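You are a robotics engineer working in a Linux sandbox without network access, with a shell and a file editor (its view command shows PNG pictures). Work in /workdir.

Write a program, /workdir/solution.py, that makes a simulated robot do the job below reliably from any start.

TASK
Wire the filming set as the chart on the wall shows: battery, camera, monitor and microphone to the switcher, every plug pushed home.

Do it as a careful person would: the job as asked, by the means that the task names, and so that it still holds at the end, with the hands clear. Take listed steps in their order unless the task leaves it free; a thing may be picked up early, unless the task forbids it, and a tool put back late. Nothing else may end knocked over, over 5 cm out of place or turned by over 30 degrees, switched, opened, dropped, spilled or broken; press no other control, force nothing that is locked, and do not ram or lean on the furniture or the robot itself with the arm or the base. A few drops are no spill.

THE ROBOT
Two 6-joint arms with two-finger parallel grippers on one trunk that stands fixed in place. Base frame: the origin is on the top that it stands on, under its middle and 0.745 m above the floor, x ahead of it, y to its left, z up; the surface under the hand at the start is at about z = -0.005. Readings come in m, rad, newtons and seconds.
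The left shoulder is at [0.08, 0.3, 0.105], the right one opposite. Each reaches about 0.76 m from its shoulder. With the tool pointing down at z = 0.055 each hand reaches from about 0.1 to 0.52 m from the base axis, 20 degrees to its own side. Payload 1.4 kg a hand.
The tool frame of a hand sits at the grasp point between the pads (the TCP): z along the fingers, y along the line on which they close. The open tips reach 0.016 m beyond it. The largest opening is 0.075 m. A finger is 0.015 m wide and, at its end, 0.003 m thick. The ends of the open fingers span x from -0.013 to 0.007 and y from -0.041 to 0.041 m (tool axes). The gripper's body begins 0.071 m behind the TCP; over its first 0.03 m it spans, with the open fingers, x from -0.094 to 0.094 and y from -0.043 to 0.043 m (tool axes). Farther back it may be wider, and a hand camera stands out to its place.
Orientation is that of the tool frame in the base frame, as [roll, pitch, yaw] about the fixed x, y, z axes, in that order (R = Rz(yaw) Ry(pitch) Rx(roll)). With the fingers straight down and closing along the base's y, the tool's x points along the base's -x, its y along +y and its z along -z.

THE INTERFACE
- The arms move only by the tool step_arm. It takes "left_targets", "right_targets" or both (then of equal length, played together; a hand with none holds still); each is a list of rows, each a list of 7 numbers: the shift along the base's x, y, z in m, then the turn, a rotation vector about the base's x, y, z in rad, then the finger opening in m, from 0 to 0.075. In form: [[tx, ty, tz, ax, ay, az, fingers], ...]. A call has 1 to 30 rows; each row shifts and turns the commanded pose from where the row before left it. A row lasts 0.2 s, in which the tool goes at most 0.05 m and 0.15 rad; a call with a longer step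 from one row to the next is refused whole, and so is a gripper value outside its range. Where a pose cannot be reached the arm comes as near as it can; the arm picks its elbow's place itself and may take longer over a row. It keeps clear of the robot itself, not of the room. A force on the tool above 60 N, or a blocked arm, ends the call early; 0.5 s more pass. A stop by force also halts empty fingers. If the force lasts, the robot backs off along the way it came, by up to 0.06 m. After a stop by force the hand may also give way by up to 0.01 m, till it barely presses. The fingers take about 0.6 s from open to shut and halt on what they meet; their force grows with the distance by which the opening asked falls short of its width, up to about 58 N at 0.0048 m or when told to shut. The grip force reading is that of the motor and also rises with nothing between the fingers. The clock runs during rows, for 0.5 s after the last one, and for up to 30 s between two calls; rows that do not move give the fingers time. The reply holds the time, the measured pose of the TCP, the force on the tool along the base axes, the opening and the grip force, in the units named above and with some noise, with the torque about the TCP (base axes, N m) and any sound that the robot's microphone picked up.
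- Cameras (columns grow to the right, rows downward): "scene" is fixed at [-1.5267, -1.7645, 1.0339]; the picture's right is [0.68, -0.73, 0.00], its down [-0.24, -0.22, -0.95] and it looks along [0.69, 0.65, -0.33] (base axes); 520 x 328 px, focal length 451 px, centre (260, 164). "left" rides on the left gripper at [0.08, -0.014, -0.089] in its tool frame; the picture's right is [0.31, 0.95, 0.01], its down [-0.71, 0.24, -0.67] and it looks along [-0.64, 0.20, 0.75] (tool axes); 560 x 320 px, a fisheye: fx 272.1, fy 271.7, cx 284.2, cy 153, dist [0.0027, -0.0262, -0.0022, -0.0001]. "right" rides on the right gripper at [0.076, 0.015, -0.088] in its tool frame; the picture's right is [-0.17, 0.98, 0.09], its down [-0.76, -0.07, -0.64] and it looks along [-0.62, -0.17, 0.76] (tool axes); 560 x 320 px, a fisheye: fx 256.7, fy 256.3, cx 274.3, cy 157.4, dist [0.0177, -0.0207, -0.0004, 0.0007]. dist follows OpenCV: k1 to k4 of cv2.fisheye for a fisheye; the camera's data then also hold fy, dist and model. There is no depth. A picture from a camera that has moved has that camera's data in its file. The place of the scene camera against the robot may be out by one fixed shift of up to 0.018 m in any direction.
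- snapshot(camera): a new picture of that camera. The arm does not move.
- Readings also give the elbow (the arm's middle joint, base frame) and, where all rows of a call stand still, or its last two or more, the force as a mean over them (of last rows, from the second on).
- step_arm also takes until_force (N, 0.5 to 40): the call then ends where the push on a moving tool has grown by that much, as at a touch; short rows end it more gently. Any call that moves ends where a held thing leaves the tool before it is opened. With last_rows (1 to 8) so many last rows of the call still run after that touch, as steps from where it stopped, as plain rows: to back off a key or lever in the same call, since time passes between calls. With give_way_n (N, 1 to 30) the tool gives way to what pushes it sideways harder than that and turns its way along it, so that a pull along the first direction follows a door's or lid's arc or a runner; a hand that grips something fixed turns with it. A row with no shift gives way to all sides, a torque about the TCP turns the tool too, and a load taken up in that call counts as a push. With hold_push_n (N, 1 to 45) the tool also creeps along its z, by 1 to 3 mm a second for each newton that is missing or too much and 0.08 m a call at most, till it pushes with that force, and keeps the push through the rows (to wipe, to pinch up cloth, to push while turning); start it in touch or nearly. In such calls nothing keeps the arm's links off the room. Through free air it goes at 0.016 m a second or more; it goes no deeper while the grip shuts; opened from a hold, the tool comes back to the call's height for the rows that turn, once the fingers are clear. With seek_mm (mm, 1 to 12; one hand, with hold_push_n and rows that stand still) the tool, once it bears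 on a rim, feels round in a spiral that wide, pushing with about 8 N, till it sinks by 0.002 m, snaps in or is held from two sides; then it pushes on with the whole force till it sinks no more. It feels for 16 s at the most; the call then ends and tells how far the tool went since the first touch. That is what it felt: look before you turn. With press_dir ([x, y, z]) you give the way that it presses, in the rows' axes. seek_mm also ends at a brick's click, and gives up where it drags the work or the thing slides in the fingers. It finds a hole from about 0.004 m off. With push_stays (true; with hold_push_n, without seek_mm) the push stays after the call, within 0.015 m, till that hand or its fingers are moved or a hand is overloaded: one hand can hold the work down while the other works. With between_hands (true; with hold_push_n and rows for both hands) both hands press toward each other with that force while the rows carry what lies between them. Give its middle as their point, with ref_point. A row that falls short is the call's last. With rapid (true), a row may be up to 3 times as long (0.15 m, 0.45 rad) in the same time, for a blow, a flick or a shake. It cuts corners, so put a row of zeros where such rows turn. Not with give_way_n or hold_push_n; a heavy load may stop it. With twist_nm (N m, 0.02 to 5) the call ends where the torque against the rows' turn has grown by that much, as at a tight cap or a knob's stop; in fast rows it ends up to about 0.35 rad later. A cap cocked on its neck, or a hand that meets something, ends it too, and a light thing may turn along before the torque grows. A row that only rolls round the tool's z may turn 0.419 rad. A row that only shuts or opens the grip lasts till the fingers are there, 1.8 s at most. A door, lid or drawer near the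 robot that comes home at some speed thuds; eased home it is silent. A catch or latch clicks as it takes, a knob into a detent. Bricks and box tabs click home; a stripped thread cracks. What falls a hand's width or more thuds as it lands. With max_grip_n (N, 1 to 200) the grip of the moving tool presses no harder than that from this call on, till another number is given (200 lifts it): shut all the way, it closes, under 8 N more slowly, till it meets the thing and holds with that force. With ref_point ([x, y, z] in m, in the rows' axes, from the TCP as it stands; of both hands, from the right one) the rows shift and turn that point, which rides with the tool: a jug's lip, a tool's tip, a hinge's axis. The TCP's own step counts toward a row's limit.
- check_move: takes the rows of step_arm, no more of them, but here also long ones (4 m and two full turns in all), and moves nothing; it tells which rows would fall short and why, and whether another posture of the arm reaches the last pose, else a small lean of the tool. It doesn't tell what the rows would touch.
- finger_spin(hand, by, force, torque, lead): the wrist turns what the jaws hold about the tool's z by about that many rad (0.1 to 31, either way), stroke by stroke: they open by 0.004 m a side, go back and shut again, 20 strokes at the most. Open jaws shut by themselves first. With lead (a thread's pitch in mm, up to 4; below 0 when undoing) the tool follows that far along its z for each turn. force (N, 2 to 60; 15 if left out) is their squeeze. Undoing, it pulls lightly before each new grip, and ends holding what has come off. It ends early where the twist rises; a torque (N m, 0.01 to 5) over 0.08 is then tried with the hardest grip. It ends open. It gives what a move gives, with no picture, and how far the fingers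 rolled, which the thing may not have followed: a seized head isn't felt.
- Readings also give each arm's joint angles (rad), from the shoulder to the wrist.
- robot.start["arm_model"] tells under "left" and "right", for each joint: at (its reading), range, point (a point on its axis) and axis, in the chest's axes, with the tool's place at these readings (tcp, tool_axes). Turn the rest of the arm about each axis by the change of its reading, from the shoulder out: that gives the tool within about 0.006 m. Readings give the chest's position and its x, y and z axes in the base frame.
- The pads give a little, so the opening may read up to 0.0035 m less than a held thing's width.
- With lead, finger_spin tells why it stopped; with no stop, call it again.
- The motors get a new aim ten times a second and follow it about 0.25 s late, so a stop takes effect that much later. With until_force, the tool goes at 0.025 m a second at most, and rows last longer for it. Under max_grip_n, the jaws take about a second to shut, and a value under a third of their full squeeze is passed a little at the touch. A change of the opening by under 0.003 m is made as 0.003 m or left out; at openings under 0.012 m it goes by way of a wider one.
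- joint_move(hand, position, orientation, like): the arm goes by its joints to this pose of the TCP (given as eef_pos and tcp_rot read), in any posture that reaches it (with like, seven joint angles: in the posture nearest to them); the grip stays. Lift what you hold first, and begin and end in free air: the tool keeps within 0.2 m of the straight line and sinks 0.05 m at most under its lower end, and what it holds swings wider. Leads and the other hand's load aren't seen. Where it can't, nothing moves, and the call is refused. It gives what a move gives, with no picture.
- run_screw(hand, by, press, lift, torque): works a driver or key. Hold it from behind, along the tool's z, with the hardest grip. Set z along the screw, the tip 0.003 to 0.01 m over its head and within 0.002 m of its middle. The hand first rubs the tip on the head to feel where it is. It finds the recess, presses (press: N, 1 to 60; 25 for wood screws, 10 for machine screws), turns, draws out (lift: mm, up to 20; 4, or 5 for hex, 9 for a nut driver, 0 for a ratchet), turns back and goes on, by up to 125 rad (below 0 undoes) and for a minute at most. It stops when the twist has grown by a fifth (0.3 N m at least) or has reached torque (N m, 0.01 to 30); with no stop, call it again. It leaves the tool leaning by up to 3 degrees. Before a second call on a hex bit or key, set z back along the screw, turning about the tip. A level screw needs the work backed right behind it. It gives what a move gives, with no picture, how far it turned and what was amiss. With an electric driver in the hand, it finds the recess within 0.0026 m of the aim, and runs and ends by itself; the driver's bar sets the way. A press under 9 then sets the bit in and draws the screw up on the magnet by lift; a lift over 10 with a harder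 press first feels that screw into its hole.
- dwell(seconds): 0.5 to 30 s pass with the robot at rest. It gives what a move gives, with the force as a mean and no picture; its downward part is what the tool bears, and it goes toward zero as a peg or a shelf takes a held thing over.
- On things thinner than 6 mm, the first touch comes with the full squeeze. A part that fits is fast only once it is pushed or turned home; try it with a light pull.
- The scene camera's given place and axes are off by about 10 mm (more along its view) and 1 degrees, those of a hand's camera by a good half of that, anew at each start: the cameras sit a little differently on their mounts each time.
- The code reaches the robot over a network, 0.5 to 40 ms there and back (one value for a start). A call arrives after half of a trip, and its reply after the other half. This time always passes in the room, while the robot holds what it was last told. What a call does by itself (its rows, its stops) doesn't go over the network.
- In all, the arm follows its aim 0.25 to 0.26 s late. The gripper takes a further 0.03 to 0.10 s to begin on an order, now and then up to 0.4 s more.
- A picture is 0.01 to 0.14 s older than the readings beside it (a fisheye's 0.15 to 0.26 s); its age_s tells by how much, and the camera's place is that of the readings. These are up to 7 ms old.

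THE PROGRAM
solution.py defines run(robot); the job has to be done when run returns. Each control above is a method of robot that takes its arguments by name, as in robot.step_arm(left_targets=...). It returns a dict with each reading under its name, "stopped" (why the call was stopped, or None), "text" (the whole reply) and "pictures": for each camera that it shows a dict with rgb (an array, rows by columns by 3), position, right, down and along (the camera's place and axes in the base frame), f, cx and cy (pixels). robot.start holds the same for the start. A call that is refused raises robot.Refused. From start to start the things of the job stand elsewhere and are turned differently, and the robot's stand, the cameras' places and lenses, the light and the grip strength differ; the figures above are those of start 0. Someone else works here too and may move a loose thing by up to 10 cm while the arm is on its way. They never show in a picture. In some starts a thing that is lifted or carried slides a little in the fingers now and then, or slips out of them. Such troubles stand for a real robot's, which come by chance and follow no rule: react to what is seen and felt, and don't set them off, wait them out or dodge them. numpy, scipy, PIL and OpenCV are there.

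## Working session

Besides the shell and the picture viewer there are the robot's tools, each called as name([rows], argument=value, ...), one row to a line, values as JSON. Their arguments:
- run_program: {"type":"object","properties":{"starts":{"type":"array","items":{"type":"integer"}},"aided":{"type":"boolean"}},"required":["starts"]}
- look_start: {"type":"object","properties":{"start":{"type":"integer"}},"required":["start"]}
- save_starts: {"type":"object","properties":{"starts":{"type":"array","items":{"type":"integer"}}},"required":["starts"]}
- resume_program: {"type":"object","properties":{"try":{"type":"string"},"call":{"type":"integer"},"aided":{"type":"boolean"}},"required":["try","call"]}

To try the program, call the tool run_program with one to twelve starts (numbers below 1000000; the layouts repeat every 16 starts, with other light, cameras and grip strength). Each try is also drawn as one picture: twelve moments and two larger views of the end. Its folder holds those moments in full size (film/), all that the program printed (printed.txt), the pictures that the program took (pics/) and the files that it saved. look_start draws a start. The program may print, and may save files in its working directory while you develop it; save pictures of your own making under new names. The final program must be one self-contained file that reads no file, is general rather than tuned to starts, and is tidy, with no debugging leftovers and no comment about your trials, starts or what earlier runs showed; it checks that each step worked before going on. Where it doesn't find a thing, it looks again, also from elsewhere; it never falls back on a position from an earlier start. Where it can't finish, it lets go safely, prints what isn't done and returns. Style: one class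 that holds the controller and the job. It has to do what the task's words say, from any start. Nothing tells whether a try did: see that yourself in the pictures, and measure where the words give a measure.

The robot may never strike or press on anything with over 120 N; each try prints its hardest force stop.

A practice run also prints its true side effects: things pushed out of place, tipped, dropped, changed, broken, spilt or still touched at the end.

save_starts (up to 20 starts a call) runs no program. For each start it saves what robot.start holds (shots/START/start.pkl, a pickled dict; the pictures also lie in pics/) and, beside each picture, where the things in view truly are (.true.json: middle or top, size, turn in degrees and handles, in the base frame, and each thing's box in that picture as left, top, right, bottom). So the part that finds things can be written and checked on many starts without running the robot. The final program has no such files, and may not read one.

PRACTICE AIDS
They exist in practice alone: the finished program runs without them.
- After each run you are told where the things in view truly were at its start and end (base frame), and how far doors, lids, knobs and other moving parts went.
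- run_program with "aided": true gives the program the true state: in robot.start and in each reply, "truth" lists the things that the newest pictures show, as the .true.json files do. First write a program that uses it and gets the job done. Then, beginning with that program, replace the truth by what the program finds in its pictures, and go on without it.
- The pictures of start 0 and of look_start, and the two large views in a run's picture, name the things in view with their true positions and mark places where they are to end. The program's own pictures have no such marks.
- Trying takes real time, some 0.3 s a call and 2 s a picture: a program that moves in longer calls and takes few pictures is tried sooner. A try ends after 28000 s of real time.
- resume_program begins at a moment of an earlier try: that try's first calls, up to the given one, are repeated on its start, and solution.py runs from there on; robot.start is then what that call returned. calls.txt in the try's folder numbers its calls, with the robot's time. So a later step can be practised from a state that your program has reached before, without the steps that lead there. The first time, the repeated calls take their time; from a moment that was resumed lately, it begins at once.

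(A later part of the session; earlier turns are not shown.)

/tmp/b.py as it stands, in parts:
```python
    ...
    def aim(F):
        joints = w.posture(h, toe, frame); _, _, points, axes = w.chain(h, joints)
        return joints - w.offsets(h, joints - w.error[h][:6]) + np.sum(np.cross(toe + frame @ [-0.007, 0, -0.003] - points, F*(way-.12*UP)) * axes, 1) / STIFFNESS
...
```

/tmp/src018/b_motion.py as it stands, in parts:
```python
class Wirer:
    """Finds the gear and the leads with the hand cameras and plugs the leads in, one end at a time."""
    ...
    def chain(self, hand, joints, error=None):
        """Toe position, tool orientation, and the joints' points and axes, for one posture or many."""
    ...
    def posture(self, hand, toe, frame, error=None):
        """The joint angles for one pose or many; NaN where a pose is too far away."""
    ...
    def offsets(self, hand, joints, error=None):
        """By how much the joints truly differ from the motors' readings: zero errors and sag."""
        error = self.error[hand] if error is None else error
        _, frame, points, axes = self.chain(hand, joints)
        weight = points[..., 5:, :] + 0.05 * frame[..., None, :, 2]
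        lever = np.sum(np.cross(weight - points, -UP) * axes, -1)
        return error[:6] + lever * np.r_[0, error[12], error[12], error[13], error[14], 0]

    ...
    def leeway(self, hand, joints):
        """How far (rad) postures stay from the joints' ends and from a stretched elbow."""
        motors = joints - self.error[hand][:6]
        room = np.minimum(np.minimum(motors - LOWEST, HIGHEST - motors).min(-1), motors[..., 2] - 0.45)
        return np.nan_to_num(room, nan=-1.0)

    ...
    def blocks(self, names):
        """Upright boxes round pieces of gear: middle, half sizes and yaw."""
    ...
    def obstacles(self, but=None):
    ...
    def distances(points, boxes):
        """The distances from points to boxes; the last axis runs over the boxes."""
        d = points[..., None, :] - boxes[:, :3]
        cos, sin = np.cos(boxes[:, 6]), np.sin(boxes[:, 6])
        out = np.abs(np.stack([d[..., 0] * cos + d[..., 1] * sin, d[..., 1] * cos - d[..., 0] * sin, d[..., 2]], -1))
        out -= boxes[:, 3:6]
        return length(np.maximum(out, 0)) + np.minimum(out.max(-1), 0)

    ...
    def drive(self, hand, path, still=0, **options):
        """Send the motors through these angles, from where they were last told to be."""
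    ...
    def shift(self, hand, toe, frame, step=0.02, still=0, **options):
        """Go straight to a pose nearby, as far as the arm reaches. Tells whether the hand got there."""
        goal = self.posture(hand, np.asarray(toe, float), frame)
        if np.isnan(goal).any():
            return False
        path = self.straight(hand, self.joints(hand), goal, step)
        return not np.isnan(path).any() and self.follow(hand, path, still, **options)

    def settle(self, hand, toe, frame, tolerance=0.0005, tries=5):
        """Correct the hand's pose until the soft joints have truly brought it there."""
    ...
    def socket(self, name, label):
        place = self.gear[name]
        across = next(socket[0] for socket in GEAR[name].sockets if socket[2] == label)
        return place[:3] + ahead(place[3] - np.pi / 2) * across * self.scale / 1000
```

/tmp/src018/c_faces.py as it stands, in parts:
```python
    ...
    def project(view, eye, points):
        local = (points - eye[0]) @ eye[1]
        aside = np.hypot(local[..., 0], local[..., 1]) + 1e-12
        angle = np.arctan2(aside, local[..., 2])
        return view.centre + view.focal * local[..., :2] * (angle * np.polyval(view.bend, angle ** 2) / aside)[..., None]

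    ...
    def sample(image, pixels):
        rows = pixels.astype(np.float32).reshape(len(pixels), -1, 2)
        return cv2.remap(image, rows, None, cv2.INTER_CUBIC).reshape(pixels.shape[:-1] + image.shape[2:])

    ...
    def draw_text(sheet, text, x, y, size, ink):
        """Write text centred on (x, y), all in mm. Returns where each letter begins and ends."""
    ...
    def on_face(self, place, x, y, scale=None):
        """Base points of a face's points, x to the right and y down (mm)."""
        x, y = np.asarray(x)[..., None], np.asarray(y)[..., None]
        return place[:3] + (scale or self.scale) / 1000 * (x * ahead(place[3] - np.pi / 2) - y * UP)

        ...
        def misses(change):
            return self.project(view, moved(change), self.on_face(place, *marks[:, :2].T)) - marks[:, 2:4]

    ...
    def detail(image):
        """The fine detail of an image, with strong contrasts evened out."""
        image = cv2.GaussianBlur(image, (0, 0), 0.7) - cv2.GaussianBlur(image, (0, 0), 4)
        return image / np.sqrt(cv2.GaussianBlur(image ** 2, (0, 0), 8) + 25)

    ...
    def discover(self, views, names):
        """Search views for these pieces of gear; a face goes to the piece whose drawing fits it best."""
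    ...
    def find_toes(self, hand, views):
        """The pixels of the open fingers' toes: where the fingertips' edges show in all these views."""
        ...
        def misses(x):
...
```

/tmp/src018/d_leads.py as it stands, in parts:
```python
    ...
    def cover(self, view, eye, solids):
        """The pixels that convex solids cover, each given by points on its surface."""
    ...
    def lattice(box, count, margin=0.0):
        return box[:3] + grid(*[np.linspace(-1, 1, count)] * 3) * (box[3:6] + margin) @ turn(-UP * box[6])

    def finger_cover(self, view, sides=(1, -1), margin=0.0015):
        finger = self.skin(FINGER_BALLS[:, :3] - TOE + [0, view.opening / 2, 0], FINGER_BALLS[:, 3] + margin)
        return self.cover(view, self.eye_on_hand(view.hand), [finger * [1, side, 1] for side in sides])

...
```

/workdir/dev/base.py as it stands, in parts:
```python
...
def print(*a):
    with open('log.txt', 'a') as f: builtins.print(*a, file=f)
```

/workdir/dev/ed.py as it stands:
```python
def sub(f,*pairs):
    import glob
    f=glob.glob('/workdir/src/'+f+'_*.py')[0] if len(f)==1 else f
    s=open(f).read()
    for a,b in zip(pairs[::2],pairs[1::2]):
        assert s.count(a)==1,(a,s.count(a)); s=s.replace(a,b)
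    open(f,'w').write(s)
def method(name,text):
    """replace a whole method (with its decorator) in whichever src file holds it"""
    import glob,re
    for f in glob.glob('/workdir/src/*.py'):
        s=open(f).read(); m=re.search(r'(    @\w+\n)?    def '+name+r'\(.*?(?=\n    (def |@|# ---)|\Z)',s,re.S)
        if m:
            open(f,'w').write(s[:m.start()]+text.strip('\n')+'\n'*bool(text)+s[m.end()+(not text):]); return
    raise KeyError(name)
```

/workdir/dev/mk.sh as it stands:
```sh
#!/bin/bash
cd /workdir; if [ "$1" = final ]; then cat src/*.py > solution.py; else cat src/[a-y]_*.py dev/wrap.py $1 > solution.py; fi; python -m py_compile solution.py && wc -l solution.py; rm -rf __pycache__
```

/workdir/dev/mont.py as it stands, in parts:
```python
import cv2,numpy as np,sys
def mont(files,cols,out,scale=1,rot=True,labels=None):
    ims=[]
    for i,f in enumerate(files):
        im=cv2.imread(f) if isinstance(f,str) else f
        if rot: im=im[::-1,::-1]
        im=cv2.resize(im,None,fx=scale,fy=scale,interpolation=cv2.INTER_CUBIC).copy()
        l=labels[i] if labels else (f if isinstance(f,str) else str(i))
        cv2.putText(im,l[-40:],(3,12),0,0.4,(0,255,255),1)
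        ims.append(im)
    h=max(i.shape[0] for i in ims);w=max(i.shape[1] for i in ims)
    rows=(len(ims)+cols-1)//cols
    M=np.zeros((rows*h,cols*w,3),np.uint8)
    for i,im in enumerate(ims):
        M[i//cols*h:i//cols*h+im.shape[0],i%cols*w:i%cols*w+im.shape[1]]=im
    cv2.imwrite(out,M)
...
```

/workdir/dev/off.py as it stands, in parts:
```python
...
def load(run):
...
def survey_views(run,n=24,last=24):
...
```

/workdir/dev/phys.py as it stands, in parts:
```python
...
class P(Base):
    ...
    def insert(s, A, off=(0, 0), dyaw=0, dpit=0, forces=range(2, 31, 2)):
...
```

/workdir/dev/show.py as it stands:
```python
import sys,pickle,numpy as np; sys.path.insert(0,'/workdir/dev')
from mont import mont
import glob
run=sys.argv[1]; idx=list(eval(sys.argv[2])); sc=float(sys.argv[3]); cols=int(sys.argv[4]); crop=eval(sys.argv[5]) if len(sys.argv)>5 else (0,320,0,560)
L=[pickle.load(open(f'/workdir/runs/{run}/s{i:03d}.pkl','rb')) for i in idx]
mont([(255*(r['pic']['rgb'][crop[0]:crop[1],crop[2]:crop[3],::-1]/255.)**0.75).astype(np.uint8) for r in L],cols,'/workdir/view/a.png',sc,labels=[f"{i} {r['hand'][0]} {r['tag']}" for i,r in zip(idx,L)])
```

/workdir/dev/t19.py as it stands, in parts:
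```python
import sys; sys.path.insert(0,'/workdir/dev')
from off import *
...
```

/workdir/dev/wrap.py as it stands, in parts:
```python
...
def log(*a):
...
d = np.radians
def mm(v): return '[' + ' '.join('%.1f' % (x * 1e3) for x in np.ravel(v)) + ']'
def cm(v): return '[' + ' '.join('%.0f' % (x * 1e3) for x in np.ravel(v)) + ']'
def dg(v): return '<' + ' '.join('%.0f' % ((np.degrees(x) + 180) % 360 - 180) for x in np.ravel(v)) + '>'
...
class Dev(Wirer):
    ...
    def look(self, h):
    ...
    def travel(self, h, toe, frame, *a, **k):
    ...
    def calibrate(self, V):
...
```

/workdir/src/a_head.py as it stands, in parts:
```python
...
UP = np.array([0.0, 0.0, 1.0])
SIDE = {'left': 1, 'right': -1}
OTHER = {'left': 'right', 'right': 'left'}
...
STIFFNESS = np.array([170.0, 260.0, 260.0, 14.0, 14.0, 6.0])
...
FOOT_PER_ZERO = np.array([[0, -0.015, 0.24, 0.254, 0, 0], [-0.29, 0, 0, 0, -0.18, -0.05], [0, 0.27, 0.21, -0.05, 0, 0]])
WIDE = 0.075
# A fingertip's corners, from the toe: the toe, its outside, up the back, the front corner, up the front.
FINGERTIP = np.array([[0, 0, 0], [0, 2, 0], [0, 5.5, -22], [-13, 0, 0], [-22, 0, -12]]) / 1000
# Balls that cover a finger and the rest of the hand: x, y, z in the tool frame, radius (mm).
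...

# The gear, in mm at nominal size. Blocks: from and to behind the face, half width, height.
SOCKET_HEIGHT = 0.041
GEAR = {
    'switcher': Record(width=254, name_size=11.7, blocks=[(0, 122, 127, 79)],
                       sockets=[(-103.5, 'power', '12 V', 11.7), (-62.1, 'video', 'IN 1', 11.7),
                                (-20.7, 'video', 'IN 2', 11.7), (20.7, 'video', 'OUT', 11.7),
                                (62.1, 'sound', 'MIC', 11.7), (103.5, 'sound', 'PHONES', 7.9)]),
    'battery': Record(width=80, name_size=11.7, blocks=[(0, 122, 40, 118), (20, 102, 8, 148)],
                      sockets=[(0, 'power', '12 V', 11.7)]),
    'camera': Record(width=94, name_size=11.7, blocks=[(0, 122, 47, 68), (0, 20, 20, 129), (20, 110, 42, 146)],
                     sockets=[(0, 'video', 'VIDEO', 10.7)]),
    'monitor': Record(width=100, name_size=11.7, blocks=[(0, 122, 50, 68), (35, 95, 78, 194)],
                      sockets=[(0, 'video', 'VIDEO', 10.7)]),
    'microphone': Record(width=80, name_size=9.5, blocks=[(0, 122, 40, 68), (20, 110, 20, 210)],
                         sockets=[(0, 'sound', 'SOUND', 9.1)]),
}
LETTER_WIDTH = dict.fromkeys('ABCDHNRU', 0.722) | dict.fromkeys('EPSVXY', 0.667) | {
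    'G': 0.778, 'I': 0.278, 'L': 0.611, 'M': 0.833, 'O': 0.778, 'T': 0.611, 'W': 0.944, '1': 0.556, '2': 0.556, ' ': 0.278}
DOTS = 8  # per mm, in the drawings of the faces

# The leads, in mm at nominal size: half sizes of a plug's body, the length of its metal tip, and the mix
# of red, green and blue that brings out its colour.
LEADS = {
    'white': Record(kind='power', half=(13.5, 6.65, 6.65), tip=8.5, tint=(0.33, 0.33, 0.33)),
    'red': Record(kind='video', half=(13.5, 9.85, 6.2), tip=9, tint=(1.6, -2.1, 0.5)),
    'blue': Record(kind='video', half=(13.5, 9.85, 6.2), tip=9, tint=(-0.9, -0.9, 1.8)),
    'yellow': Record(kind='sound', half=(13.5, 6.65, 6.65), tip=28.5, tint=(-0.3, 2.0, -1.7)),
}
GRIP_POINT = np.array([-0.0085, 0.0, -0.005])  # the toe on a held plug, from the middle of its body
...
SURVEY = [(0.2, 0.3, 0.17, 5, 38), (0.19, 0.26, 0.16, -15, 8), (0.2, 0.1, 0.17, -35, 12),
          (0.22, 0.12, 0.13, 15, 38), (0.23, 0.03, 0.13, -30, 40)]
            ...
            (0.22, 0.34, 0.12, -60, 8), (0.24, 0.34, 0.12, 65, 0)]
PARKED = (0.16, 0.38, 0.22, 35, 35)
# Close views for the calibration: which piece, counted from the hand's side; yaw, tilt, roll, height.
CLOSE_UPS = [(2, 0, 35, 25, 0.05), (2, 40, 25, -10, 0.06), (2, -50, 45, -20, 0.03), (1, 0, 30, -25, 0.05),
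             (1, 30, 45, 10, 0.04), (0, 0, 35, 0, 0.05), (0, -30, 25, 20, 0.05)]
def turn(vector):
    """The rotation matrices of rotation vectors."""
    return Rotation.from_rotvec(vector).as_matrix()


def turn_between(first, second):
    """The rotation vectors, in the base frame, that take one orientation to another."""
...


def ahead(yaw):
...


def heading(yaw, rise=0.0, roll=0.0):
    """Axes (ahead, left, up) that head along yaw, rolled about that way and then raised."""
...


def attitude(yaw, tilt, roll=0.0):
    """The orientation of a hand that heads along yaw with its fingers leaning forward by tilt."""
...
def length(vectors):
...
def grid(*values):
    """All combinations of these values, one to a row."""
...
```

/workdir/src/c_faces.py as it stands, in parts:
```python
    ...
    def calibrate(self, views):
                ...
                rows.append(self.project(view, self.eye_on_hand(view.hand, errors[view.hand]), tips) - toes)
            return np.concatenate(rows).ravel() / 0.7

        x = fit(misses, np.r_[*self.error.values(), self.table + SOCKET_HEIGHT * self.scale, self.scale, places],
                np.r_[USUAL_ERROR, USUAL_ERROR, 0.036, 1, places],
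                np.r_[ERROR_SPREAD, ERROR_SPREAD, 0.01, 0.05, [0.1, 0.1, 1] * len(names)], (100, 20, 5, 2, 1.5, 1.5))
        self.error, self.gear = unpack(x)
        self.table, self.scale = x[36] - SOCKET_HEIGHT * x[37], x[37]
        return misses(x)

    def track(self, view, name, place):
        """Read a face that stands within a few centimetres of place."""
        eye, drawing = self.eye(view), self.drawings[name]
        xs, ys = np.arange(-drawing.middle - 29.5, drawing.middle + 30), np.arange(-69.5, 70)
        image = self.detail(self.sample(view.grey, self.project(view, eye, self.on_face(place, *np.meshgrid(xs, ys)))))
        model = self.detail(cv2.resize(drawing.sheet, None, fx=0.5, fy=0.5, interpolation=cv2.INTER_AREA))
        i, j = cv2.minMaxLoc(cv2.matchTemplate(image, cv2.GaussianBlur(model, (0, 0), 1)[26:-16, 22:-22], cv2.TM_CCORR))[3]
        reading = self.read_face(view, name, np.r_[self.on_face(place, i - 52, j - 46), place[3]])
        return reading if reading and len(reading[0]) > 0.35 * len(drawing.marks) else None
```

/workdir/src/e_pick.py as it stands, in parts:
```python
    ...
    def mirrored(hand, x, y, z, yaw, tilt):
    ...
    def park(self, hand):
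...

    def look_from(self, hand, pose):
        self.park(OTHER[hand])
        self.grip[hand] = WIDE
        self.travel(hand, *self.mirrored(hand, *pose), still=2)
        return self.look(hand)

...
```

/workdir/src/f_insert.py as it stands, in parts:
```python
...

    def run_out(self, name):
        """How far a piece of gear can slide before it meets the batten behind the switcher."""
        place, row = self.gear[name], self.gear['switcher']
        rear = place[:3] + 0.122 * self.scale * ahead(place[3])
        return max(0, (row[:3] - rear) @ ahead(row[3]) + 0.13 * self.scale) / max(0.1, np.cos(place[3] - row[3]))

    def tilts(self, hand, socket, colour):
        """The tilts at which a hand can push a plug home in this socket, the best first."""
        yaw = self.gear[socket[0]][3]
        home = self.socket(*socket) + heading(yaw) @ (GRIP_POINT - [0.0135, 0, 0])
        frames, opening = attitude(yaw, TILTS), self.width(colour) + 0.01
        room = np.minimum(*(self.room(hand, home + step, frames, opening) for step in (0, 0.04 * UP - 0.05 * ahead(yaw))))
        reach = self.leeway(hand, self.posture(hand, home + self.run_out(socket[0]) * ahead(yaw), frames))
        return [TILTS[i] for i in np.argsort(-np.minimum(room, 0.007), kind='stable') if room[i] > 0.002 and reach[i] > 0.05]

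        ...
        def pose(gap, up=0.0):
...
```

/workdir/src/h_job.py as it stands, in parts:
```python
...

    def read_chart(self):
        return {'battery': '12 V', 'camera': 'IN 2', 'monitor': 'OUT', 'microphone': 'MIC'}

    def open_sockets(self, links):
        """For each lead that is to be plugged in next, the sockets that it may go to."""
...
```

View /workdir/view/a.png

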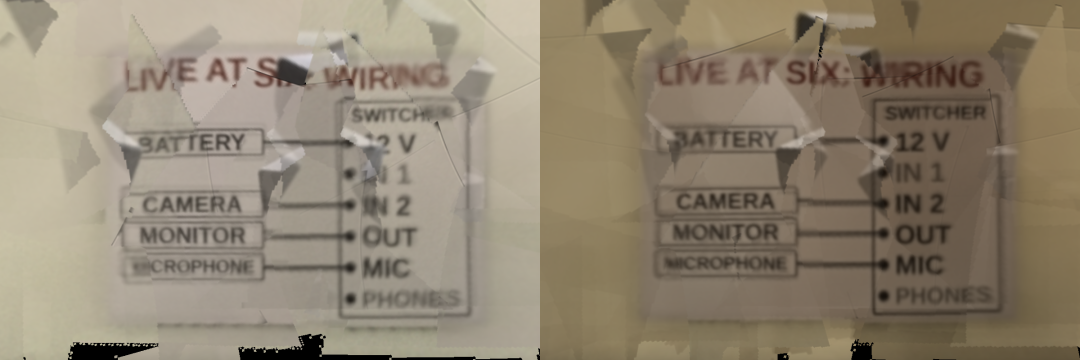

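```bash
cd /workdir; cat > /tmp/e.py <<'EOF'
import sys; sys.path.insert(0,'/workdir/dev')
from ed import *
sub('a',"""DOTS = 8  # per mm, in the drawings of the faces
""","""DOTS = 8  # per mm, in the drawings of the faces

# The chart, in mm to the right of and below its first socket label: texts with their x, y and size.
CHART_HEADINGS = [('LIVE AT SIX', -192, -73.5, 35.5), ('WIRING', 1, -74, 37), ('SWITCHER', 16.5, -32.5, 21.5)]
CHART_LABELS = [('12 V', 0, 0, 31), ('IN 1', -3, 34.5, 29), ('IN 2', -2, 69, 30), ('OUT', 1.5, 103.5, 30),
                ('MIC', -2, 138, 30), ('PHONES', 23.5, 172.5, 25)]
CHART_NAMES = {'battery': 25, 'camera': 25, 'monitor': 25, 'microphone': 20}
# The batten that backs the gear: its middle, ahead and to the left of the chart's first label, and half its length.
BATTEN, BATTEN_HALF = np.array([-0.168, 0.068, 0.0]), 0.407
""")
EOF
python /tmp/e.py
cat > src/c_wall.py <<'EOF'

    # ---------------------------------------------------------------- reading the chart

    def lettering(self, texts, left, top, right, bottom):
        """The fine detail of dark texts within these bounds (mm), at 2 mm to a pixel."""
        sheet = np.zeros(((bottom - top) * DOTS // 4, (right - left) * DOTS // 4), np.float32)
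        for text, x, y, size in texts:
            self.draw_text(sheet, text, (x - left) / 4, (y - top) / 4, size / 4, -100)
        return self.detail(cv2.GaussianBlur(cv2.resize(sheet, None, fx=2 / DOTS, fy=2 / DOTS, interpolation=cv2.INTER_AREA), (0, 0), 0.8))

    def read_chart(self, views):
        """Find the chart, and the batten by it. Returns the switcher's socket for each name that could be read."""
        eyes, switcher = [self.eye(view) for view in views], self.gear['switcher']
        gear = [self.lattice(np.array(box), 5, 0.004) for box in self.blocks(self.gear)]
        prints = [self.detail(view.grey) * (~self.finger_cover(view, margin=0.004) & ~self.cover(view, eye, gear))
                  for view, eye in zip(views, eyes)]
        model = self.lettering(CHART_HEADINGS + CHART_LABELS, -304, -96, 88, 192)

        def wall(place, wider, higher):
            points = self.on_face(place, *np.meshgrid(np.arange(-303 - wider, 88 + wider, 2), np.arange(-95 - higher, 192 + higher, 2)), 1)
            return sum(self.sample(image, self.project(view, eye, points)) for view, eye, image in zip(views, eyes, prints))

        def match(place, back, yaw, wider, higher):
            place = place + np.r_[back * ahead(place[3]), yaw]
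            _, score, _, (i, j) = cv2.minMaxLoc(cv2.matchTemplate(wall(place, wider, higher), model, cv2.TM_CCOEFF_NORMED))
            return score, *self.on_face(place, 2 * i - wider, 2 * j - higher, 1), place[3]

        place = np.r_[self.on_face(switcher, 80, -220), switcher[3]]
        best = max(match(place, *trial, 160, 40) for trial in grid(np.arange(0.22, 0.43, 0.025), [-0.12, 0, 0.12]))
        for step in 0.7 ** np.arange(7):
            best = max(match(np.array(best[1:]), *trial, 10, 10) for trial in step * grid([-0.012, 0, 0.012], [-0.06, 0, 0.06]))
        place, chart = np.array(best[1:]), {}
        self.batten = np.r_[place[:3] + heading(place[3]) @ BATTEN, place[3]]
        for name, size in CHART_NAMES.items():
            scores = cv2.matchTemplate(wall(place, 0, 0)[:, :88], self.lettering([(name.upper(), 0, 0, size)], -72, -12, 72, 12),
                                       cv2.TM_CCOEFF_NORMED).max(1)
            score, label = max((scores[int(y / 2) + 39:int(y / 2) + 46].max(), label) for label, _, y, _ in CHART_LABELS)
            self.dbg = getattr(self, 'dbg', [round(best[0], 2)]) + [np.sort([scores[int(y / 2) + 39:int(y / 2) + 46].max() for label, _, y, _ in CHART_LABELS])[-2:]]
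            if score > 0.45:
                chart[name] = label
        return chart
EOF
cat > dev/t20.py <<'EOF'
import sys; sys.path.insert(0,'/workdir/dev')
from off import *
for run in sys.argv[1:]:
    w,V=survey_views(run,23,25)
    for VV in (V[:10],V):
        w.__dict__.pop('dbg',0); t=time.time(); c=w.read_chart(VV); b=w.batten; s=w.gear['switcher']
        print(run,list(c.values()),*w.dbg,((s-b)[:3]@heading(b[3]))[:2]*1e3,'%.1f %.1fs'%(np.degrees(s[3]-b[3]),time.time()-t))
EOF
OMP_NUM_THREADS=1 python dev/t20.py 019_start{0,2,3,6,10,11}
```

```text
Traceback (most recent call last):
  File "/workdir/dev/t20.py", line 6, in <module>
    w.__dict__.pop('dbg',0); t=time.time(); c=w.read_chart(VV); b=w.batten; s=w.gear['switcher']
                                              ~~~~~~~~~~~~^^^^
TypeError: Wirer.read_chart() takes 1 positional argument but 2 were given
```

```bash
cd /workdir; python - <<'EOF'
import sys; sys.path.insert(0,'/workdir/dev')
from ed import *
sub('h',"""    def read_chart(self):
        return {'battery': '12 V', 'camera': 'IN 2', 'monitor': 'OUT', 'microphone': 'MIC'}

""","")
EOF
mv src/c_wall.py src/d_wall.py; sed -i "s/glob.glob('\/workdir\/src\/'+f+'_\*.py')\[0\]/sorted(glob.glob('\/workdir\/src\/'+f+'_*.py'))[0]/" dev/ed.py
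OMP_NUM_THREADS=1 python dev/t20.py 019_start{0,2,3} & OMP_NUM_THREADS=1 python dev/t20.py 019_start{6,10,11}; wait
```

```text
019_start6 ['12 V', 'IN 2', 'OUT', 'MIC'] 0.23 [0.42 0.65] [0.45 0.75] [0.55 0.76] [0.59 0.89] [-146.77   34.41] -2.8 1.8s
019_start6 ['12 V', 'IN 2', 'OUT', 'MIC'] 0.39 [0.39 0.65] [0.42 0.66] [0.52 0.74] [0.59 0.88] [-146.7    15.51] -0.1 3.7s
019_start10 ['MIC', 'OUT', 'MIC'] 0.49 [0.35 0.35] [0.44 0.48] [0.5  0.54] [0.69 0.74] [-117.8    38.84] -7.0 1.8s
019_start10 ['12 V', 'IN 2', 'OUT', 'MIC'] 0.5 [0.38 0.69] [0.47 0.79] [0.53 0.78] [0.65 0.87] [-128.83   16.01] -2.4 3.9s
019_start11 ['12 V', 'IN 2', 'OUT', 'MIC'] 0.54 [0.36 0.74] [0.45 0.6 ] [0.49 0.72] [0.63 0.8 ] [-130.21    2.98] -0.2 1.9s
019_start11 ['12 V', 'IN 2', 'OUT', 'MIC'] 0.53 [0.41 0.74] [0.46 0.75] [0.52 0.83] [0.68 0.9 ] [-127.53    9.23] -1.4 4.1s
019_start0 ['12 V', 'IN 2', 'OUT', 'MIC'] 0.47 [0.34 0.55] [0.42 0.51] [0.52 0.57] [0.54 0.72] [-133.33    6.3 ] -0.6 1.9s
019_start0 ['12 V', 'IN 2', 'OUT', 'MIC'] 0.5 [0.35 0.62] [0.37 0.6 ] [0.44 0.63] [0.41 0.73] [-131.75    8.17] -1.0 3.9s
019_start2 ['12 V', 'IN 2', 'OUT', 'MIC'] 0.45 [0.38 0.77] [0.43 0.69] [0.53 0.76] [0.55 0.84] [-138.93    9.87] 1.7 1.8s
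019_start2 ['12 V', 'IN 2', 'OUT', 'MIC'] 0.54 [0.38 0.76] [0.45 0.8 ] [0.52 0.83] [0.58 0.87] [-138.63    8.91] 1.8 3.9s
019_start3 ['12 V', 'IN 2', 'OUT', 'MIC'] 0.4 [0.42 0.77] [0.5  0.76] [0.53 0.78] [0.68 0.85] [-172.71   18.03] 0.4 2.0s
019_start3 ['12 V', 'IN 2', 'OUT', 'MIC'] 0.48 [0.42 0.8 ] [0.53 0.8 ] [0.55 0.82] [0.75 0.89] [-171.55   11.1 ] 1.6 4.0s
```

```bash
cd /workdir; python - <<'EOF'
import sys; sys.path.insert(0,'/workdir/dev')
from ed import *
method('read_chart','''
    def read_chart(self, views):
        """Find the chart, and the batten by it. Returns the switcher's socket for each name that could be read."""
        eyes, switcher = [self.eye(view) for view in views], self.gear['switcher']
        gear = [self.lattice(np.array(box), 5, 0.004) for box in self.blocks(self.gear)]
        prints = [self.detail(view.grey) * (~self.finger_cover(view, margin=0.004) & ~self.cover(view, eye, gear))
                  for view, eye in zip(views, eyes)]

        def wall(place, wider, higher):
            xs, ys = np.arange(-303 - wider, 88 + wider, 2), np.arange(-95 - higher, 192 + higher, 2)
            points = self.on_face(place, *np.meshgrid(xs, ys), 1)
            return sum(self.sample(image, self.project(view, eye, points)) for view, eye, image in zip(views, eyes, prints))

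        def match(place, back, yaw, wider, higher):
            place = place + np.r_[back * ahead(place[3]), yaw]
            _, score, _, (i, j) = cv2.minMaxLoc(cv2.matchTemplate(wall(place, wider, higher), model, cv2.TM_CCORR))
            return score, *self.on_face(place, 2 * i - wider, 2 * j - higher, 1), place[3]

        place, model = np.r_[self.on_face(switcher, 80, -220), switcher[3]], self.lettering(CHART_HEADINGS + CHART_LABELS, *CHART)
        place = np.array(max(match(place, *trial, 160, 40) for trial in grid(np.arange(0.22, 0.43, 0.02), [-0.12, 0, 0.12]))[1:])
        for step in 0.8 ** np.arange(9):
            place = np.array(max(match(place, *trial, 10, 10) for trial in step * grid([-0.012, 0, 0.012], [-0.06, 0, 0.06]))[1:])
            column, names, chart = wall(place, 0, 0)[:, :88], [], {}
            for name, size in CHART_NAMES.items():
                word = self.lettering([(name.upper(), 0, 0, size)], -72, -12, 72, 12)
                scores = cv2.matchTemplate(column, word, cv2.TM_CCOEFF_NORMED)
                rows = sorted((scores[int(y / 2) + 39:int(y / 2) + 46].max(), label, y) for label, _, y, _ in CHART_LABELS)
                if rows[-1][0] > max(0.5, rows[-2][0] + 0.08):
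                    chart[name] = rows[-1][1]
                    names.append((name.upper(), -217, rows[-1][2], size))
                self.dbg = getattr(self, 'dbg', [])[-3:] + [np.array([rows[-2][0], rows[-1][0]])]
            model = self.lettering(CHART_HEADINGS + CHART_LABELS + names, *CHART)
        self.batten = np.r_[place[:3] + heading(place[3]) @ BATTEN, place[3]]
        return chart
''')
sub('a',"CHART_HEADINGS =","CHART = (-304, -96, 88, 192)\nCHART_HEADINGS =","label: texts with their x, y and size","label: its bounds, and its texts with their x, y and size")
EOF
sed -i 's/for VV in (V\[:10\],V)/for VV in (V,)/' dev/t20.py
OMP_NUM_THREADS=1 python dev/t20.py 019_start{0,2,3} & OMP_NUM_THREADS=1 python dev/t20.py 019_start{6,10,11}; wait; cat dev/tr.py
```

```text
019_start6 ['12 V', 'IN 2', 'OUT', 'MIC'] [0.4  0.66] [0.42 0.68] [0.52 0.76] [0.59 0.89] [-145.22   16.37] -0.2 5.2s
019_start10 ['12 V', 'IN 2', 'OUT', 'MIC'] [0.41 0.76] [0.48 0.78] [0.56 0.83] [0.65 0.9 ] [-127.26    5.21] -0.7 5.2s
019_start11 ['12 V', 'IN 2', 'OUT', 'MIC'] [0.41 0.73] [0.46 0.74] [0.52 0.83] [0.68 0.89] [-128.75   10.71] -1.7 5.1s
019_start0 ['12 V', 'IN 2', 'OUT', 'MIC'] [0.38 0.62] [0.36 0.63] [0.43 0.68] [0.43 0.73] [-130.76   16.86] -2.4 5.3s
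019_start2 ['12 V', 'IN 2', 'OUT', 'MIC'] [0.37 0.74] [0.44 0.83] [0.52 0.87] [0.6  0.91] [-136.74   12.02] 1.2 5.3s
019_start3 ['12 V', 'IN 2', 'OUT', 'MIC'] [0.42 0.79] [0.53 0.78] [0.55 0.8 ] [0.75 0.88] [-170.08   10.22] 1.7 5.4s
import sys,glob,pickle,numpy as np
for run in sys.argv[1:]:
    last={}
    for i,f in enumerate(sorted(glob.glob(f'/workdir/runs/{run}/s[0-9]*.pkl'))):
        r=pickle.load(open(f,'rb'))
        for t in r['truth'] or []:
            if t['name'] in('switcher','battery','camera','monitor','microphone'):
                p=np.r_[np.array(t['centre'])[:2]*1e3,(t['yaw']+270)%360-180]
                if t['name'] in last and np.abs(p-last[t['name']]).max()>3: print(run,i,r['tag'],t['name'],np.round(last[t['name']]),np.round(p))
                last[t['name']]=p
```

```bash
cd /workdir; cat > dev/t21.py <<'EOF'
import sys; sys.path.insert(0,'/workdir/dev')
from off import *
for run in sys.argv[1:]:
    w,V=survey_views(run,23,25); w.read_chart(V); b=w.batten; first={}; last={}
    for f in sorted(glob.glob(f'/workdir/runs/{run}/s[0-9]*.pkl')):
        for t in pickle.load(open(f,'rb'))['truth'] or []:
            if t['name'] in GEAR:
                a=d(t['yaw']+90); p=np.r_[((np.array(t['centre'])+ahead(a)*t['size'][1]/2-b[:3])@heading(b[3]))[:2]*1e3,(np.degrees(a-b[3])+180)%360-180]; first.setdefault(t['name'],p); last[t['name']]=p
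    print(run,'%.3f'%w.scale,*['%s%s%s'%(n[:3],np.round(first[n]).astype(int),np.round(last[n],1) if abs(last[n]-first[n]).max()>1 else '') for n in GEAR if n in first])
EOF
OMP_NUM_THREADS=1 python dev/t21.py 019_start{0,2,3} & OMP_NUM_THREADS=1 python dev/t21.py 019_start{6,10,11}; wait
```

```text
019_start0 1.029 swi[-2 11 -2][-0.7 11.6 -2.9] bat[-41 408  36] cam[ -7 222   3] mon[ -21 -213   -2] mic[ -67 -369  -16][ -22.1 -389.3  -15.9]
019_start2 0.978 swi[-12  20   1] bat[-37 356 -17] cam[-21 230   6][  5.  225.2  -0.9] mon[  -7 -210   -1] mic[ -62 -368   -8]
019_start3 0.998 swi[-48  13   2][ 4.2 10.6 -0.2] bat[-60 345 -17] cam[  2 204  -1][  4.3 205.1  -0.2] mon[  -1 -213    0][   4.  -212.    -0.2] mic[ -48 -381    4][   1.8 -361.1    2.8]
019_start6 1.036 swi[-13  16   0] bat[-14 385  22] cam[-27 230   0] mon[ -13 -230   -7][ -16.6 -239.4   -2.3] mic[  -6 -380    3]
019_start10 0.996 swi[0 5 0][ 4.6  4.4 -0.4] bat[-45 416  23] cam[ -7 212  -3][ -8.9 218.   19.6] mon[  -3 -215    0] mic[ -37 -429  -36]
019_start11 0.996 swi[-4 10 -1][ 0.1  7.7 -0.8] bat[-24 370   2] cam[-25 221   8] mon[  -6 -213   -1] mic[ -58 -351   13][ -10.9 -339.8   10.2]
```

```bash
cd /workdir; python dev/show.py 016_start5 "[0,1,2,3]" 0.8 2; python - <<'EOF'
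import pickle,numpy as np
L=pickle.load(open('dev/layouts.pkl','rb')); print(type(L))
import glob
for s in (4,5,15,9,13,7,14):
    T={}
    for f in sorted(glob.glob(f'runs/016_start{s}/s0*.pkl')):
        for t in pickle.load(open(f,'rb'))['truth'] or []: T.setdefault(t['name'],t)
    print(s,*['%s%s%.0f'%(n[:8],np.round(np.array(t['centre'])[:2]*1e3).astype(int),(t['yaw']+270)%360-180) for n,t in T.items() if 'plug' not in n and 'lead' not in n and 'yaw' in t])
EOF
```

```text
<class 'dict'>
4 micropho[ 375 -394]-5 monitor[ 440 -258]-10 small fo[380 447]31 battery[470 348]-57 camera[506 182]0 switcher[477 -42]-10 fountain[502 491]-55 large fo[412 640]16
5 camera[449 358]0 battery[414 509]88 small fo[272 585]-38 micropho[ 513 -226]-21 switcher[497 153]7 monitor[523 -70]7
15 battery[373 344]69 small fo[288 488]2 camera[490 238]-4 micropho[ 484 -379]-15 switcher[497  23]-1 monitor[ 495 -197]-1
9 micropho[ 299 -421]-67 monitor[ 392 -303]-15 small fo[448 389]8 battery[512 287]25 camera[481 125]-10 switcher[449 -90]-15
13 small fo[340 455]-67 monitor[ 431 -277]-7 micropho[ 377 -451]-68 battery[522 318]-40 camera[502 159]-9 switcher[468 -42]-8 fountain[564 464]-65 medium f[507 569]5
7 small fo[345 403]-8 battery[410 288]5 camera[471 163]-3 large fo[238 599]56 monitor[ 507 -263]3 switcher[494 -43]3 fountain[467 446]-1 micropho[ 463 -446]46
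14 battery[391 400]11 camera[437 281]15 small fo[309 525]48 large fo[209 625]-9 micropho[ 531 -324]42 switcher[443  59]12 monitor[ 522 -153]10 fountain[417 564]-35
```

View /workdir/view/a.png

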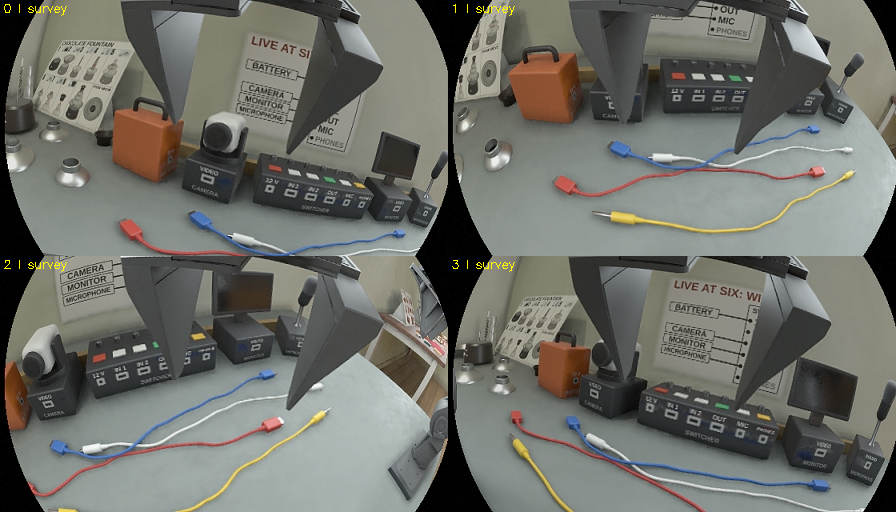

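```bash
cd /workdir; cat > src/g_gear.py <<'EOF'

    # ---------------------------------------------------------------- setting the gear straight

    def run_out(self, place):
        """How far a piece of gear at this place can slide back before it meets the batten."""
        rear = place[:3] + DEPTH * self.scale * ahead(place[3])
        return max(0, (self.batten[:3] - rear) @ ahead(self.batten[3])) / max(0.1, np.cos(place[3] - self.batten[3]))

    def backed(self, name):
        """Whether the batten would take a push on the face of this piece of gear squarely."""
        place = self.gear[name]
        rear = place[:3] + (DEPTH * self.scale + self.run_out(place)) * ahead(place[3])
        aside = (rear - self.batten[:3]) @ ahead(self.batten[3] + np.pi / 2)
        return abs(aside) < BATTEN_HALF - 0.02 and abs(place[3] - self.batten[3]) < 0.16 and self.run_out(place) < 0.055

    def passages(self, name):
        """Clear ways, as rows of places, that take a piece of gear to a square stand at the batten; the best first."""
        place, row, half = self.gear[name], heading(self.batten[3]), DEPTH * self.scale / 2
        body = (np.vstack([self.lattice(np.array(box), 5) for box in self.blocks([name])]) - place[:3]) @ heading(place[3])
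        batten = [*(self.batten[:3] + 0.02 * row[:, 0])[:2], self.table, 0.02, BATTEN_HALF, 0.03, self.batten[3]]
        boxes, found = np.vstack([self.obstacles(but=name), batten]), []
        middle = place[:3] + half * ahead(place[3])
        back, aside, _ = (middle - self.batten[:3]) @ row
        share = np.linspace(0, 1, 15)[:, None]
        yaws = place[3] + (self.batten[3] - place[3]) * (1 - np.cos(np.pi * share[:, 0])) / 2
        for goal, *detour in grid(aside + np.arange(-0.15, 0.151, 0.01), [0, -0.025, -0.05, -0.08], [0, -0.03, 0.03], [0]):
            if abs(goal) < BATTEN_HALF - 0.035:
                way = share * [-half - 0.022 - back, goal - aside, 0] + np.sin(np.pi * share) * detour
                places = np.c_[middle + way @ row.T - half * ahead(yaws), yaws]
                gaps = self.distances(places[:, None, :3] + body @ heading(-yaws), boxes).min((1, 2))
                if gaps.min() > min(0.008, gaps[0] - 0.003) and gaps[-1] > 0.01:
                    found.append((abs(goal) + 0.5 * length(detour) - 3 * np.minimum(gaps, 0.02)[[-1, 4, 7, 10]].sum(), places))
        return [places for _, places in sorted(found, key=lambda passage: passage[0])]

    def holds_on(self, name, places):
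        """The best hold on a piece of gear for a passage: its cost, the hand, and the hand's poses."""
        behind, height, _, twists = HANDLES[name]
        points = places[:, :3] + self.scale * (behind * ahead(places[:, 3]) + (height - SOCKET_HEIGHT) * UP)
        twist, tilt = np.radians(grid(twists, [0, 15, 30, 45, 60])).T
        frames = attitude(places[:, 3] + twist[:, None], tilt[:, None])
        toes, holds = points - frames @ PAD, []
        for hand in SIDE:
            room = np.minimum(self.room(hand, toes, frames, WIDE, but=name).min(1),
                              self.room(hand, (toes - 0.06 * frames[..., 2] + 0.02 * UP)[:, [0, -1]], frames[:, [0, -1]], WIDE).min(1))
            costs = np.where(room > 0.004, 0.01 / room.clip(0.004, 0.02) + 0.5 * tilt + np.abs(np.sin(twist)), np.inf)
            best = np.argmin(costs)
            holds.append((costs[best], hand, toes[best], frames[best]))
        return min(holds, key=lambda hold: hold[0])

    def straighten(self, name):
        """Lift a piece of gear by its top and stand it square before the batten."""
        options = [(*self.holds_on(name, places), places) for places in self.passages(name)[:60]]
        if not any(np.isfinite(option[0]) for option in options):
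            return
        _, hand, toes, frames, places = options[np.argmin([option[0] + 0.01 * i for i, option in enumerate(options)])]
        hovers = toes - 0.06 * frames[..., 2] + 0.02 * UP
        self.park(OTHER[hand])
        self.grip[hand] = WIDE
        if not self.travel(hand, hovers[0], frames[0]):
            return
        if self.settle(hand, toes[0], frames[0], 0.002, 3) and abs(self.fingers(hand, 0) - HANDLES[name][2]) < 0.007:
            for weight in range(4, 25, 2):
                if not self.press(hand, toes[0] + 0.006 * UP, frames[0], weight * UP) or self.pose(hand)[0][2] > toes[0, 2] + 0.005:
                    break
            if self.press(hand, toes + 0.016 * UP, frames, weight * UP):
                self.press(hand, toes[-1] + np.outer([0.008, 0.002, 0, 0], UP), frames[-1], np.outer([1, 1, 0.5, 0], weight * UP))
                self.gear[name] = places[-1]
        self.press(hand, *self.pose(hand), 0 * UP)
        self.fingers(hand, WIDE)
        toe, frame = self.pose(hand)
        self.shift(hand, toe - 0.06 * frame[:, 2] + 0.02 * UP, frame, step=0.012, still=2)
EOF
python - <<'EOF'
import sys; sys.path.insert(0,'/workdir/dev')
from ed import *
sub('a',"SOCKET_HEIGHT = 0.041\n","SOCKET_HEIGHT, DEPTH = 0.041, 0.122\n",
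"LETTER_WIDTH =","""# Where a piece can be lifted, in m: behind the face, height, width; and the hand's possible turns against it.
HANDLES = {'camera': (0.03, 0.118, 0.055, [0, 180]), 'battery': (0.062, 0.136, 0.01, [0, 180]),
           'microphone': (0.052, 0.168, 0.03, range(-90, 91, 15))}
LETTER_WIDTH =""",
"WIDE = 0.075\n","WIDE = 0.075\nPAD = np.array([-0.009, 0.0, -0.008])  # the middle of the pads, from the toe\n",
"PARKED =","# Looks at the ends of the row, from before the switcher's face: how far to the hand's side, and yaw.\nSIDE_LOOKS = [(0.27, 55), (0.42, -20), (0.52, -45), (0.15, 60), (0.36, 25), (0.2, 0), (0.05, -20)]\nPARKED =")
sub('c',"        return misses(x)\n\n    def track","\n    def track")
# the old run_out lives in f_insert
s=open('src/f_insert.py').read(); a=s.index('    def run_out'); b=s.index('    def tilts'); s=s[:a]+s[b:]; s=s.replace('self.run_out(socket[0])','self.run_out(self.gear[socket[0]])'); open('src/f_insert.py','w').write(s)
method('press','''
    def press(self, hand, toes, frames, forces):
        """Go through one pose or several while pushing with these forces, by aiming the soft joints beyond them."""
        toes, forces, _ = np.broadcast_arrays(np.atleast_2d(toes), forces, frames[..., 0])
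        joints = self.posture(hand, toes, frames)
        if self.leeway(hand, joints).min() < -0.02:
            return False
        _, _, points, axes = self.chain(hand, joints)
        torques = np.sum(np.cross((toes + frames @ [-0.007, 0, -0.003])[:, None] - points, forces[:, None]) * axes, -1)
        goals = np.vstack([self.aim[hand], joints - self.offsets(hand, joints - self.error[hand][:6]) + torques / STIFFNESS])
        return self.drive(hand, np.vstack([np.linspace(a, b, 3 + int(np.abs(b - a).max() / 0.06))[1:]
                                           for a, b in zip(goals, goals[1:])]), still=2)
''')
method('survey','''
    def look_for(self, names):
        """Look along the row, from more and more places, till these pieces of gear are found. Returns the views."""
        views, row = [], self.gear['switcher']
        for hand in sorted(SIDE, key=lambda hand: SIDE[hand] * sum(GEAR[name].side for name in names), reverse=True):
            for aside, yaw in SIDE[hand] * np.array(SIDE_LOOKS):
                toe = row[:3] + heading(row[3]) @ [-0.15, aside, 0.11]
                if names and (view := self.look_at(hand, toe, attitude(row[3] + np.radians(yaw), 0.5))):
                    views.append(view)
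                    names = sorted(set(names) - set(self.discover([view], names)))
        return views

    def survey(self):
        """Find the gear, and calibrate the arms and their cameras on it. Returns the views."""
        for hand in SIDE:
            self.grip[hand] = WIDE
            self.shift(hand, self.pose(hand)[0] + [-0.01, 0, 0.06], attitude(0.0, 0.25))
            self.shift(hand, *self.mirrored(hand, *SURVEY[0]), step=0.04)
        views = [self.look_from(hand, pose) for hand in SIDE for pose in SURVEY]
        self.toes = [(views[i * len(SURVEY)], self.find_toes(hand, views)) for i, hand in enumerate(SIDE)]
        self.discover(views, list(GEAR))
        self.calibrate(views)
        for name in GEAR:
            views += self.look_for({name} - set(self.gear))
        for hand, side in SIDE.items():
            near = sorted(self.gear, key=lambda name: -side * self.gear[name][1])
            for index, yaw, tilt, roll, up in CLOSE_UPS:
                place = self.gear[near[min(index, len(near) - 1)]]
                yaw = place[3] + side * np.radians(yaw)
                frame = attitude(yaw, np.radians(tilt), side * np.radians(roll))
                toes = place[:3] + up * UP - np.array([[0.07], [0.1], [0.13]]) * ahead(yaw)
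                toes = toes[self.room(hand, toes, frame, WIDE) > 0.02]
                if len(toes) and (view := self.look_at(hand, toes[0], frame)):
                    views.append(view)
        self.calibrate(views)
        return views
''')
method('look_from','''
    def look_at(self, hand, toe, frame):
        """The view from a pose, or None where the hand doesn't get there."""
        self.park(OTHER[hand])
        self.grip[hand] = WIDE
        return self.look(hand) if self.travel(hand, toe, frame, still=2) else None

    def look_from(self, hand, pose):
        return self.look_at(hand, *self.mirrored(hand, *pose)) or self.look(hand)
''')
sub('a',"Record(width=254,","Record(side=0, width=254,","'battery': Record(","'battery': Record(side=1, ","'camera': Record(","'camera': Record(side=1, ","'monitor': Record(","'monitor': Record(side=-1, ","'microphone': Record(","'microphone': Record(side=-1, ",
"# The gear, in mm at nominal size. Blocks: from and to behind the face, half width, height.","# The gear, in mm at nominal size, with the side on which to look for it first.\n# Blocks: from and to behind the face, half width, height.")
EOF
cat > /tmp/body.py <<'EOF'

class Dev2(Dev):
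    def press(self, h, toes, frames, F):
        r = Wirer.press(self, h, toes, frames, F); T = [t for t in self.robot.truth if t['name'] == self.cur]
        with open('push.txt', 'a') as f: builtins.print(self.cur, np.atleast_2d(F)[-1, 2], r, mm(self.pose(h)[0] - np.atleast_2d(toes)[-1]), dg(turn_between(frames.reshape(-1, 3, 3)[-1], self.pose(h)[1])), np.round(self.reading[h + '_wrist_force']), T and (mm(T[0]['centre']), T[0]['yaw'], T[0].get('tilt'), mm(T[0]['foot_top_z'])), file=f)
        return r
    def fingers(self, h, o):
        r = super().fingers(h, o); self.look(h); return r
    def run(self):
        V = self.survey(); log(self.n, list(self.read_chart(V).values()), *self.dbg); b = self.batten
        for name in HANDLES:
            if name in self.gear and not self.backed(name):
                self.cur = name; self.td = ''; g = self.gear[name]; c = self.robot.calls; self.straighten(name); e = self.gear[name]; self.look_for([name]); f = self.gear[name]
                log(name, c, *[cm(((p - b)[:3] @ heading(b[3]))[:2]) + dg(p[3] - b[3]) for p in (g, e, f)], self.td, self.backed(name))
        log({n: [len(self.tilts(h, (n, GEAR[n].sockets[0][2]), 'red')) for h in SIDE] for n in self.gear})
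Dev = Dev2
EOF
dev/mk.sh /tmp/body.py
cat > dev/t22.py <<'EOF'
import sys; sys.path.insert(0,'/workdir/dev')
from off import *
for s in (0,1,4,5,7,9,13,14,15):
    w,V=load(f'016_start{s}'); w.gear=dict(w.true); w.scale=w.tk; w.table=w.tz; sw=w.gear['switcher']; w.batten=b=sw+np.r_[heading(sw[3])@[.135,-.012,0],0]
    for n in HANDLES:
        if not w.backed(n):
            t=time.time(); P=w.passages(n); O=[w.holds_on(n,p) for p in P[:60]]
            if not O: print(s,n,'no passage'); continue
            i=np.argmin([o[0]+.01*i for i,o in enumerate(O)]); o=O[i]; f=lambda p:(np.round(((p-b)[:3]@heading(b[3]))[:2]*1e3),round(np.degrees(p[3]-b[3])))
            print(s,n,len(P),i,'%.2f'%o[0],o[1],*f(P[i][0]),*f(P[i][7]),*f(P[i][-1]),'tilt %.0f'%np.degrees(np.arccos(-o[3][0][2,2])),'hy %.0f'%np.degrees(np.arctan2(-o[3][0][0,1],o[3][0][1,1])-P[i][0][3]),'%.1fs'%(time.time()-t))
            if np.isfinite(o[0]): w.gear[n]=P[i][-1]
EOF
OMP_NUM_THREADS=1 python dev/t22.py
```

```text
1432 solution.pyTraceback (most recent call last):
  File "/workdir/dev/t22.py", line 7, in <module>
    t=time.time(); P=w.passages(n); O=[w.holds_on(n,p) for p in P[:60]]
                                       ~~~~~~~~~~^^^^^
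  File "<string>", line 1189, in holds_on
  File "<string>", line 121, in attitude
  File "<string>", line 116, in heading
  File "<string>", line 102, in turn
  File "scipy/spatial/transform/_rotation.pyx", line 1280, in scipy.spatial.transform._rotation.Rotation.from_rotvec
ValueError: Expected `rot_vec` to have shape (3,) or (N, 3), got (10, 15, 3)
```

```bash
cd /workdir; python - <<'EOF'
import sys; sys.path.insert(0,'/workdir/dev')
from ed import *
sub('a',"return Rotation.from_rotvec(vector).as_matrix()","return Rotation.from_rotvec(np.reshape(vector, (-1, 3))).as_matrix().reshape(np.shape(vector) + (3,))")
EOF
OMP_NUM_THREADS=1 python dev/t22.py
```

```text
0 battery 56 0 0.76 left [-160.  329.] 38 [-157.  328.] 19 [-148.  328.] 0 tilt 30 hy 0 1.9s
0 microphone 24 1 0.91 right [-183. -340.] -14 [-166. -353.] -7 [-148. -365.] 0 tilt 30 hy 0 4.0s
1 camera 98 0 0.76 left [-144.  210.] 25 [-171.  207.] 13 [-145.  206.] 0 tilt 30 hy 0 2.9s
1 battery 84 0 0.76 left [-189.  386.] 9 [-167.  351.] 5 [-145.  316.] 0 tilt 30 hy 0 1.7s
4 camera 78 0 0.76 left [-144.  227.] 10 [-144.  217.] 5 [-143.  208.] 0 tilt 30 hy -0 3.0s
4 battery 80 1 1.02 left [-190.  439.] -47 [-171.  384.] -24 [-143.  325.] 0 tilt 60 hy 0 1.7s
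5 battery 32 0 2.06 left [-122.  314.] 81 [-145.  345.] 40 [-145.  335.] 0 tilt 30 hy 0 1.4s
5 microphone 28 2 0.85 right [-158. -337.] -28 [-153. -351.] -14 [-145. -366.] 0 tilt 30 hy 0 4.4s
7 battery 49 0 0.76 left [-202.  345.] 2 [-172.  341.] 1 [-143.  337.] 0 tilt 30 hy 0 1.8s
7 microphone 35 2 1.46 right [-171. -430.] 43 [-161. -396.] 22 [-143. -359.] 0 tilt 30 hy -30 4.6s
9 battery 33 0 0.76 left [-157.  351.] 40 [-158.  345.] 20 [-151.  343.] 0 tilt 30 hy 0 1.2s
9 microphone 28 0 1.19 right [-169. -296.] -52 [-191. -323.] -26 [-151. -357.] 0 tilt 30 hy 15 3.8s
13 battery 60 2 0.89 left [-122.  410.] -32 [-164.  374.] -16 [-151.  336.] 0 tilt 45 hy 0 1.8s
13 microphone 10 0 1.25 right [-136. -350.] -60 [-176. -353.] -30 [-151. -366.] 0 tilt 30 hy -0 1.7s
14 microphone 35 0 0.89 right [-120. -412.] 30 [-161. -387.] 15 [-147. -361.] 0 tilt 45 hy 0 4.3s
15 battery 44 0 1.19 left [-223.  272.] 70 [-219.  300.] 35 [-146.  341.] 0 tilt 45 hy 0 1.7s
15 microphone 44 7 0.79 right [-139. -375.] -14 [-168. -373.] -7 [-146. -370.] 0 tilt 30 hy -0 5.2s
```

```bash
cd /workdir; cp /tmp/body.py dev/body_gear.py; dev/mk.sh dev/body_gear.py
```

```text
1432 solution.py
```

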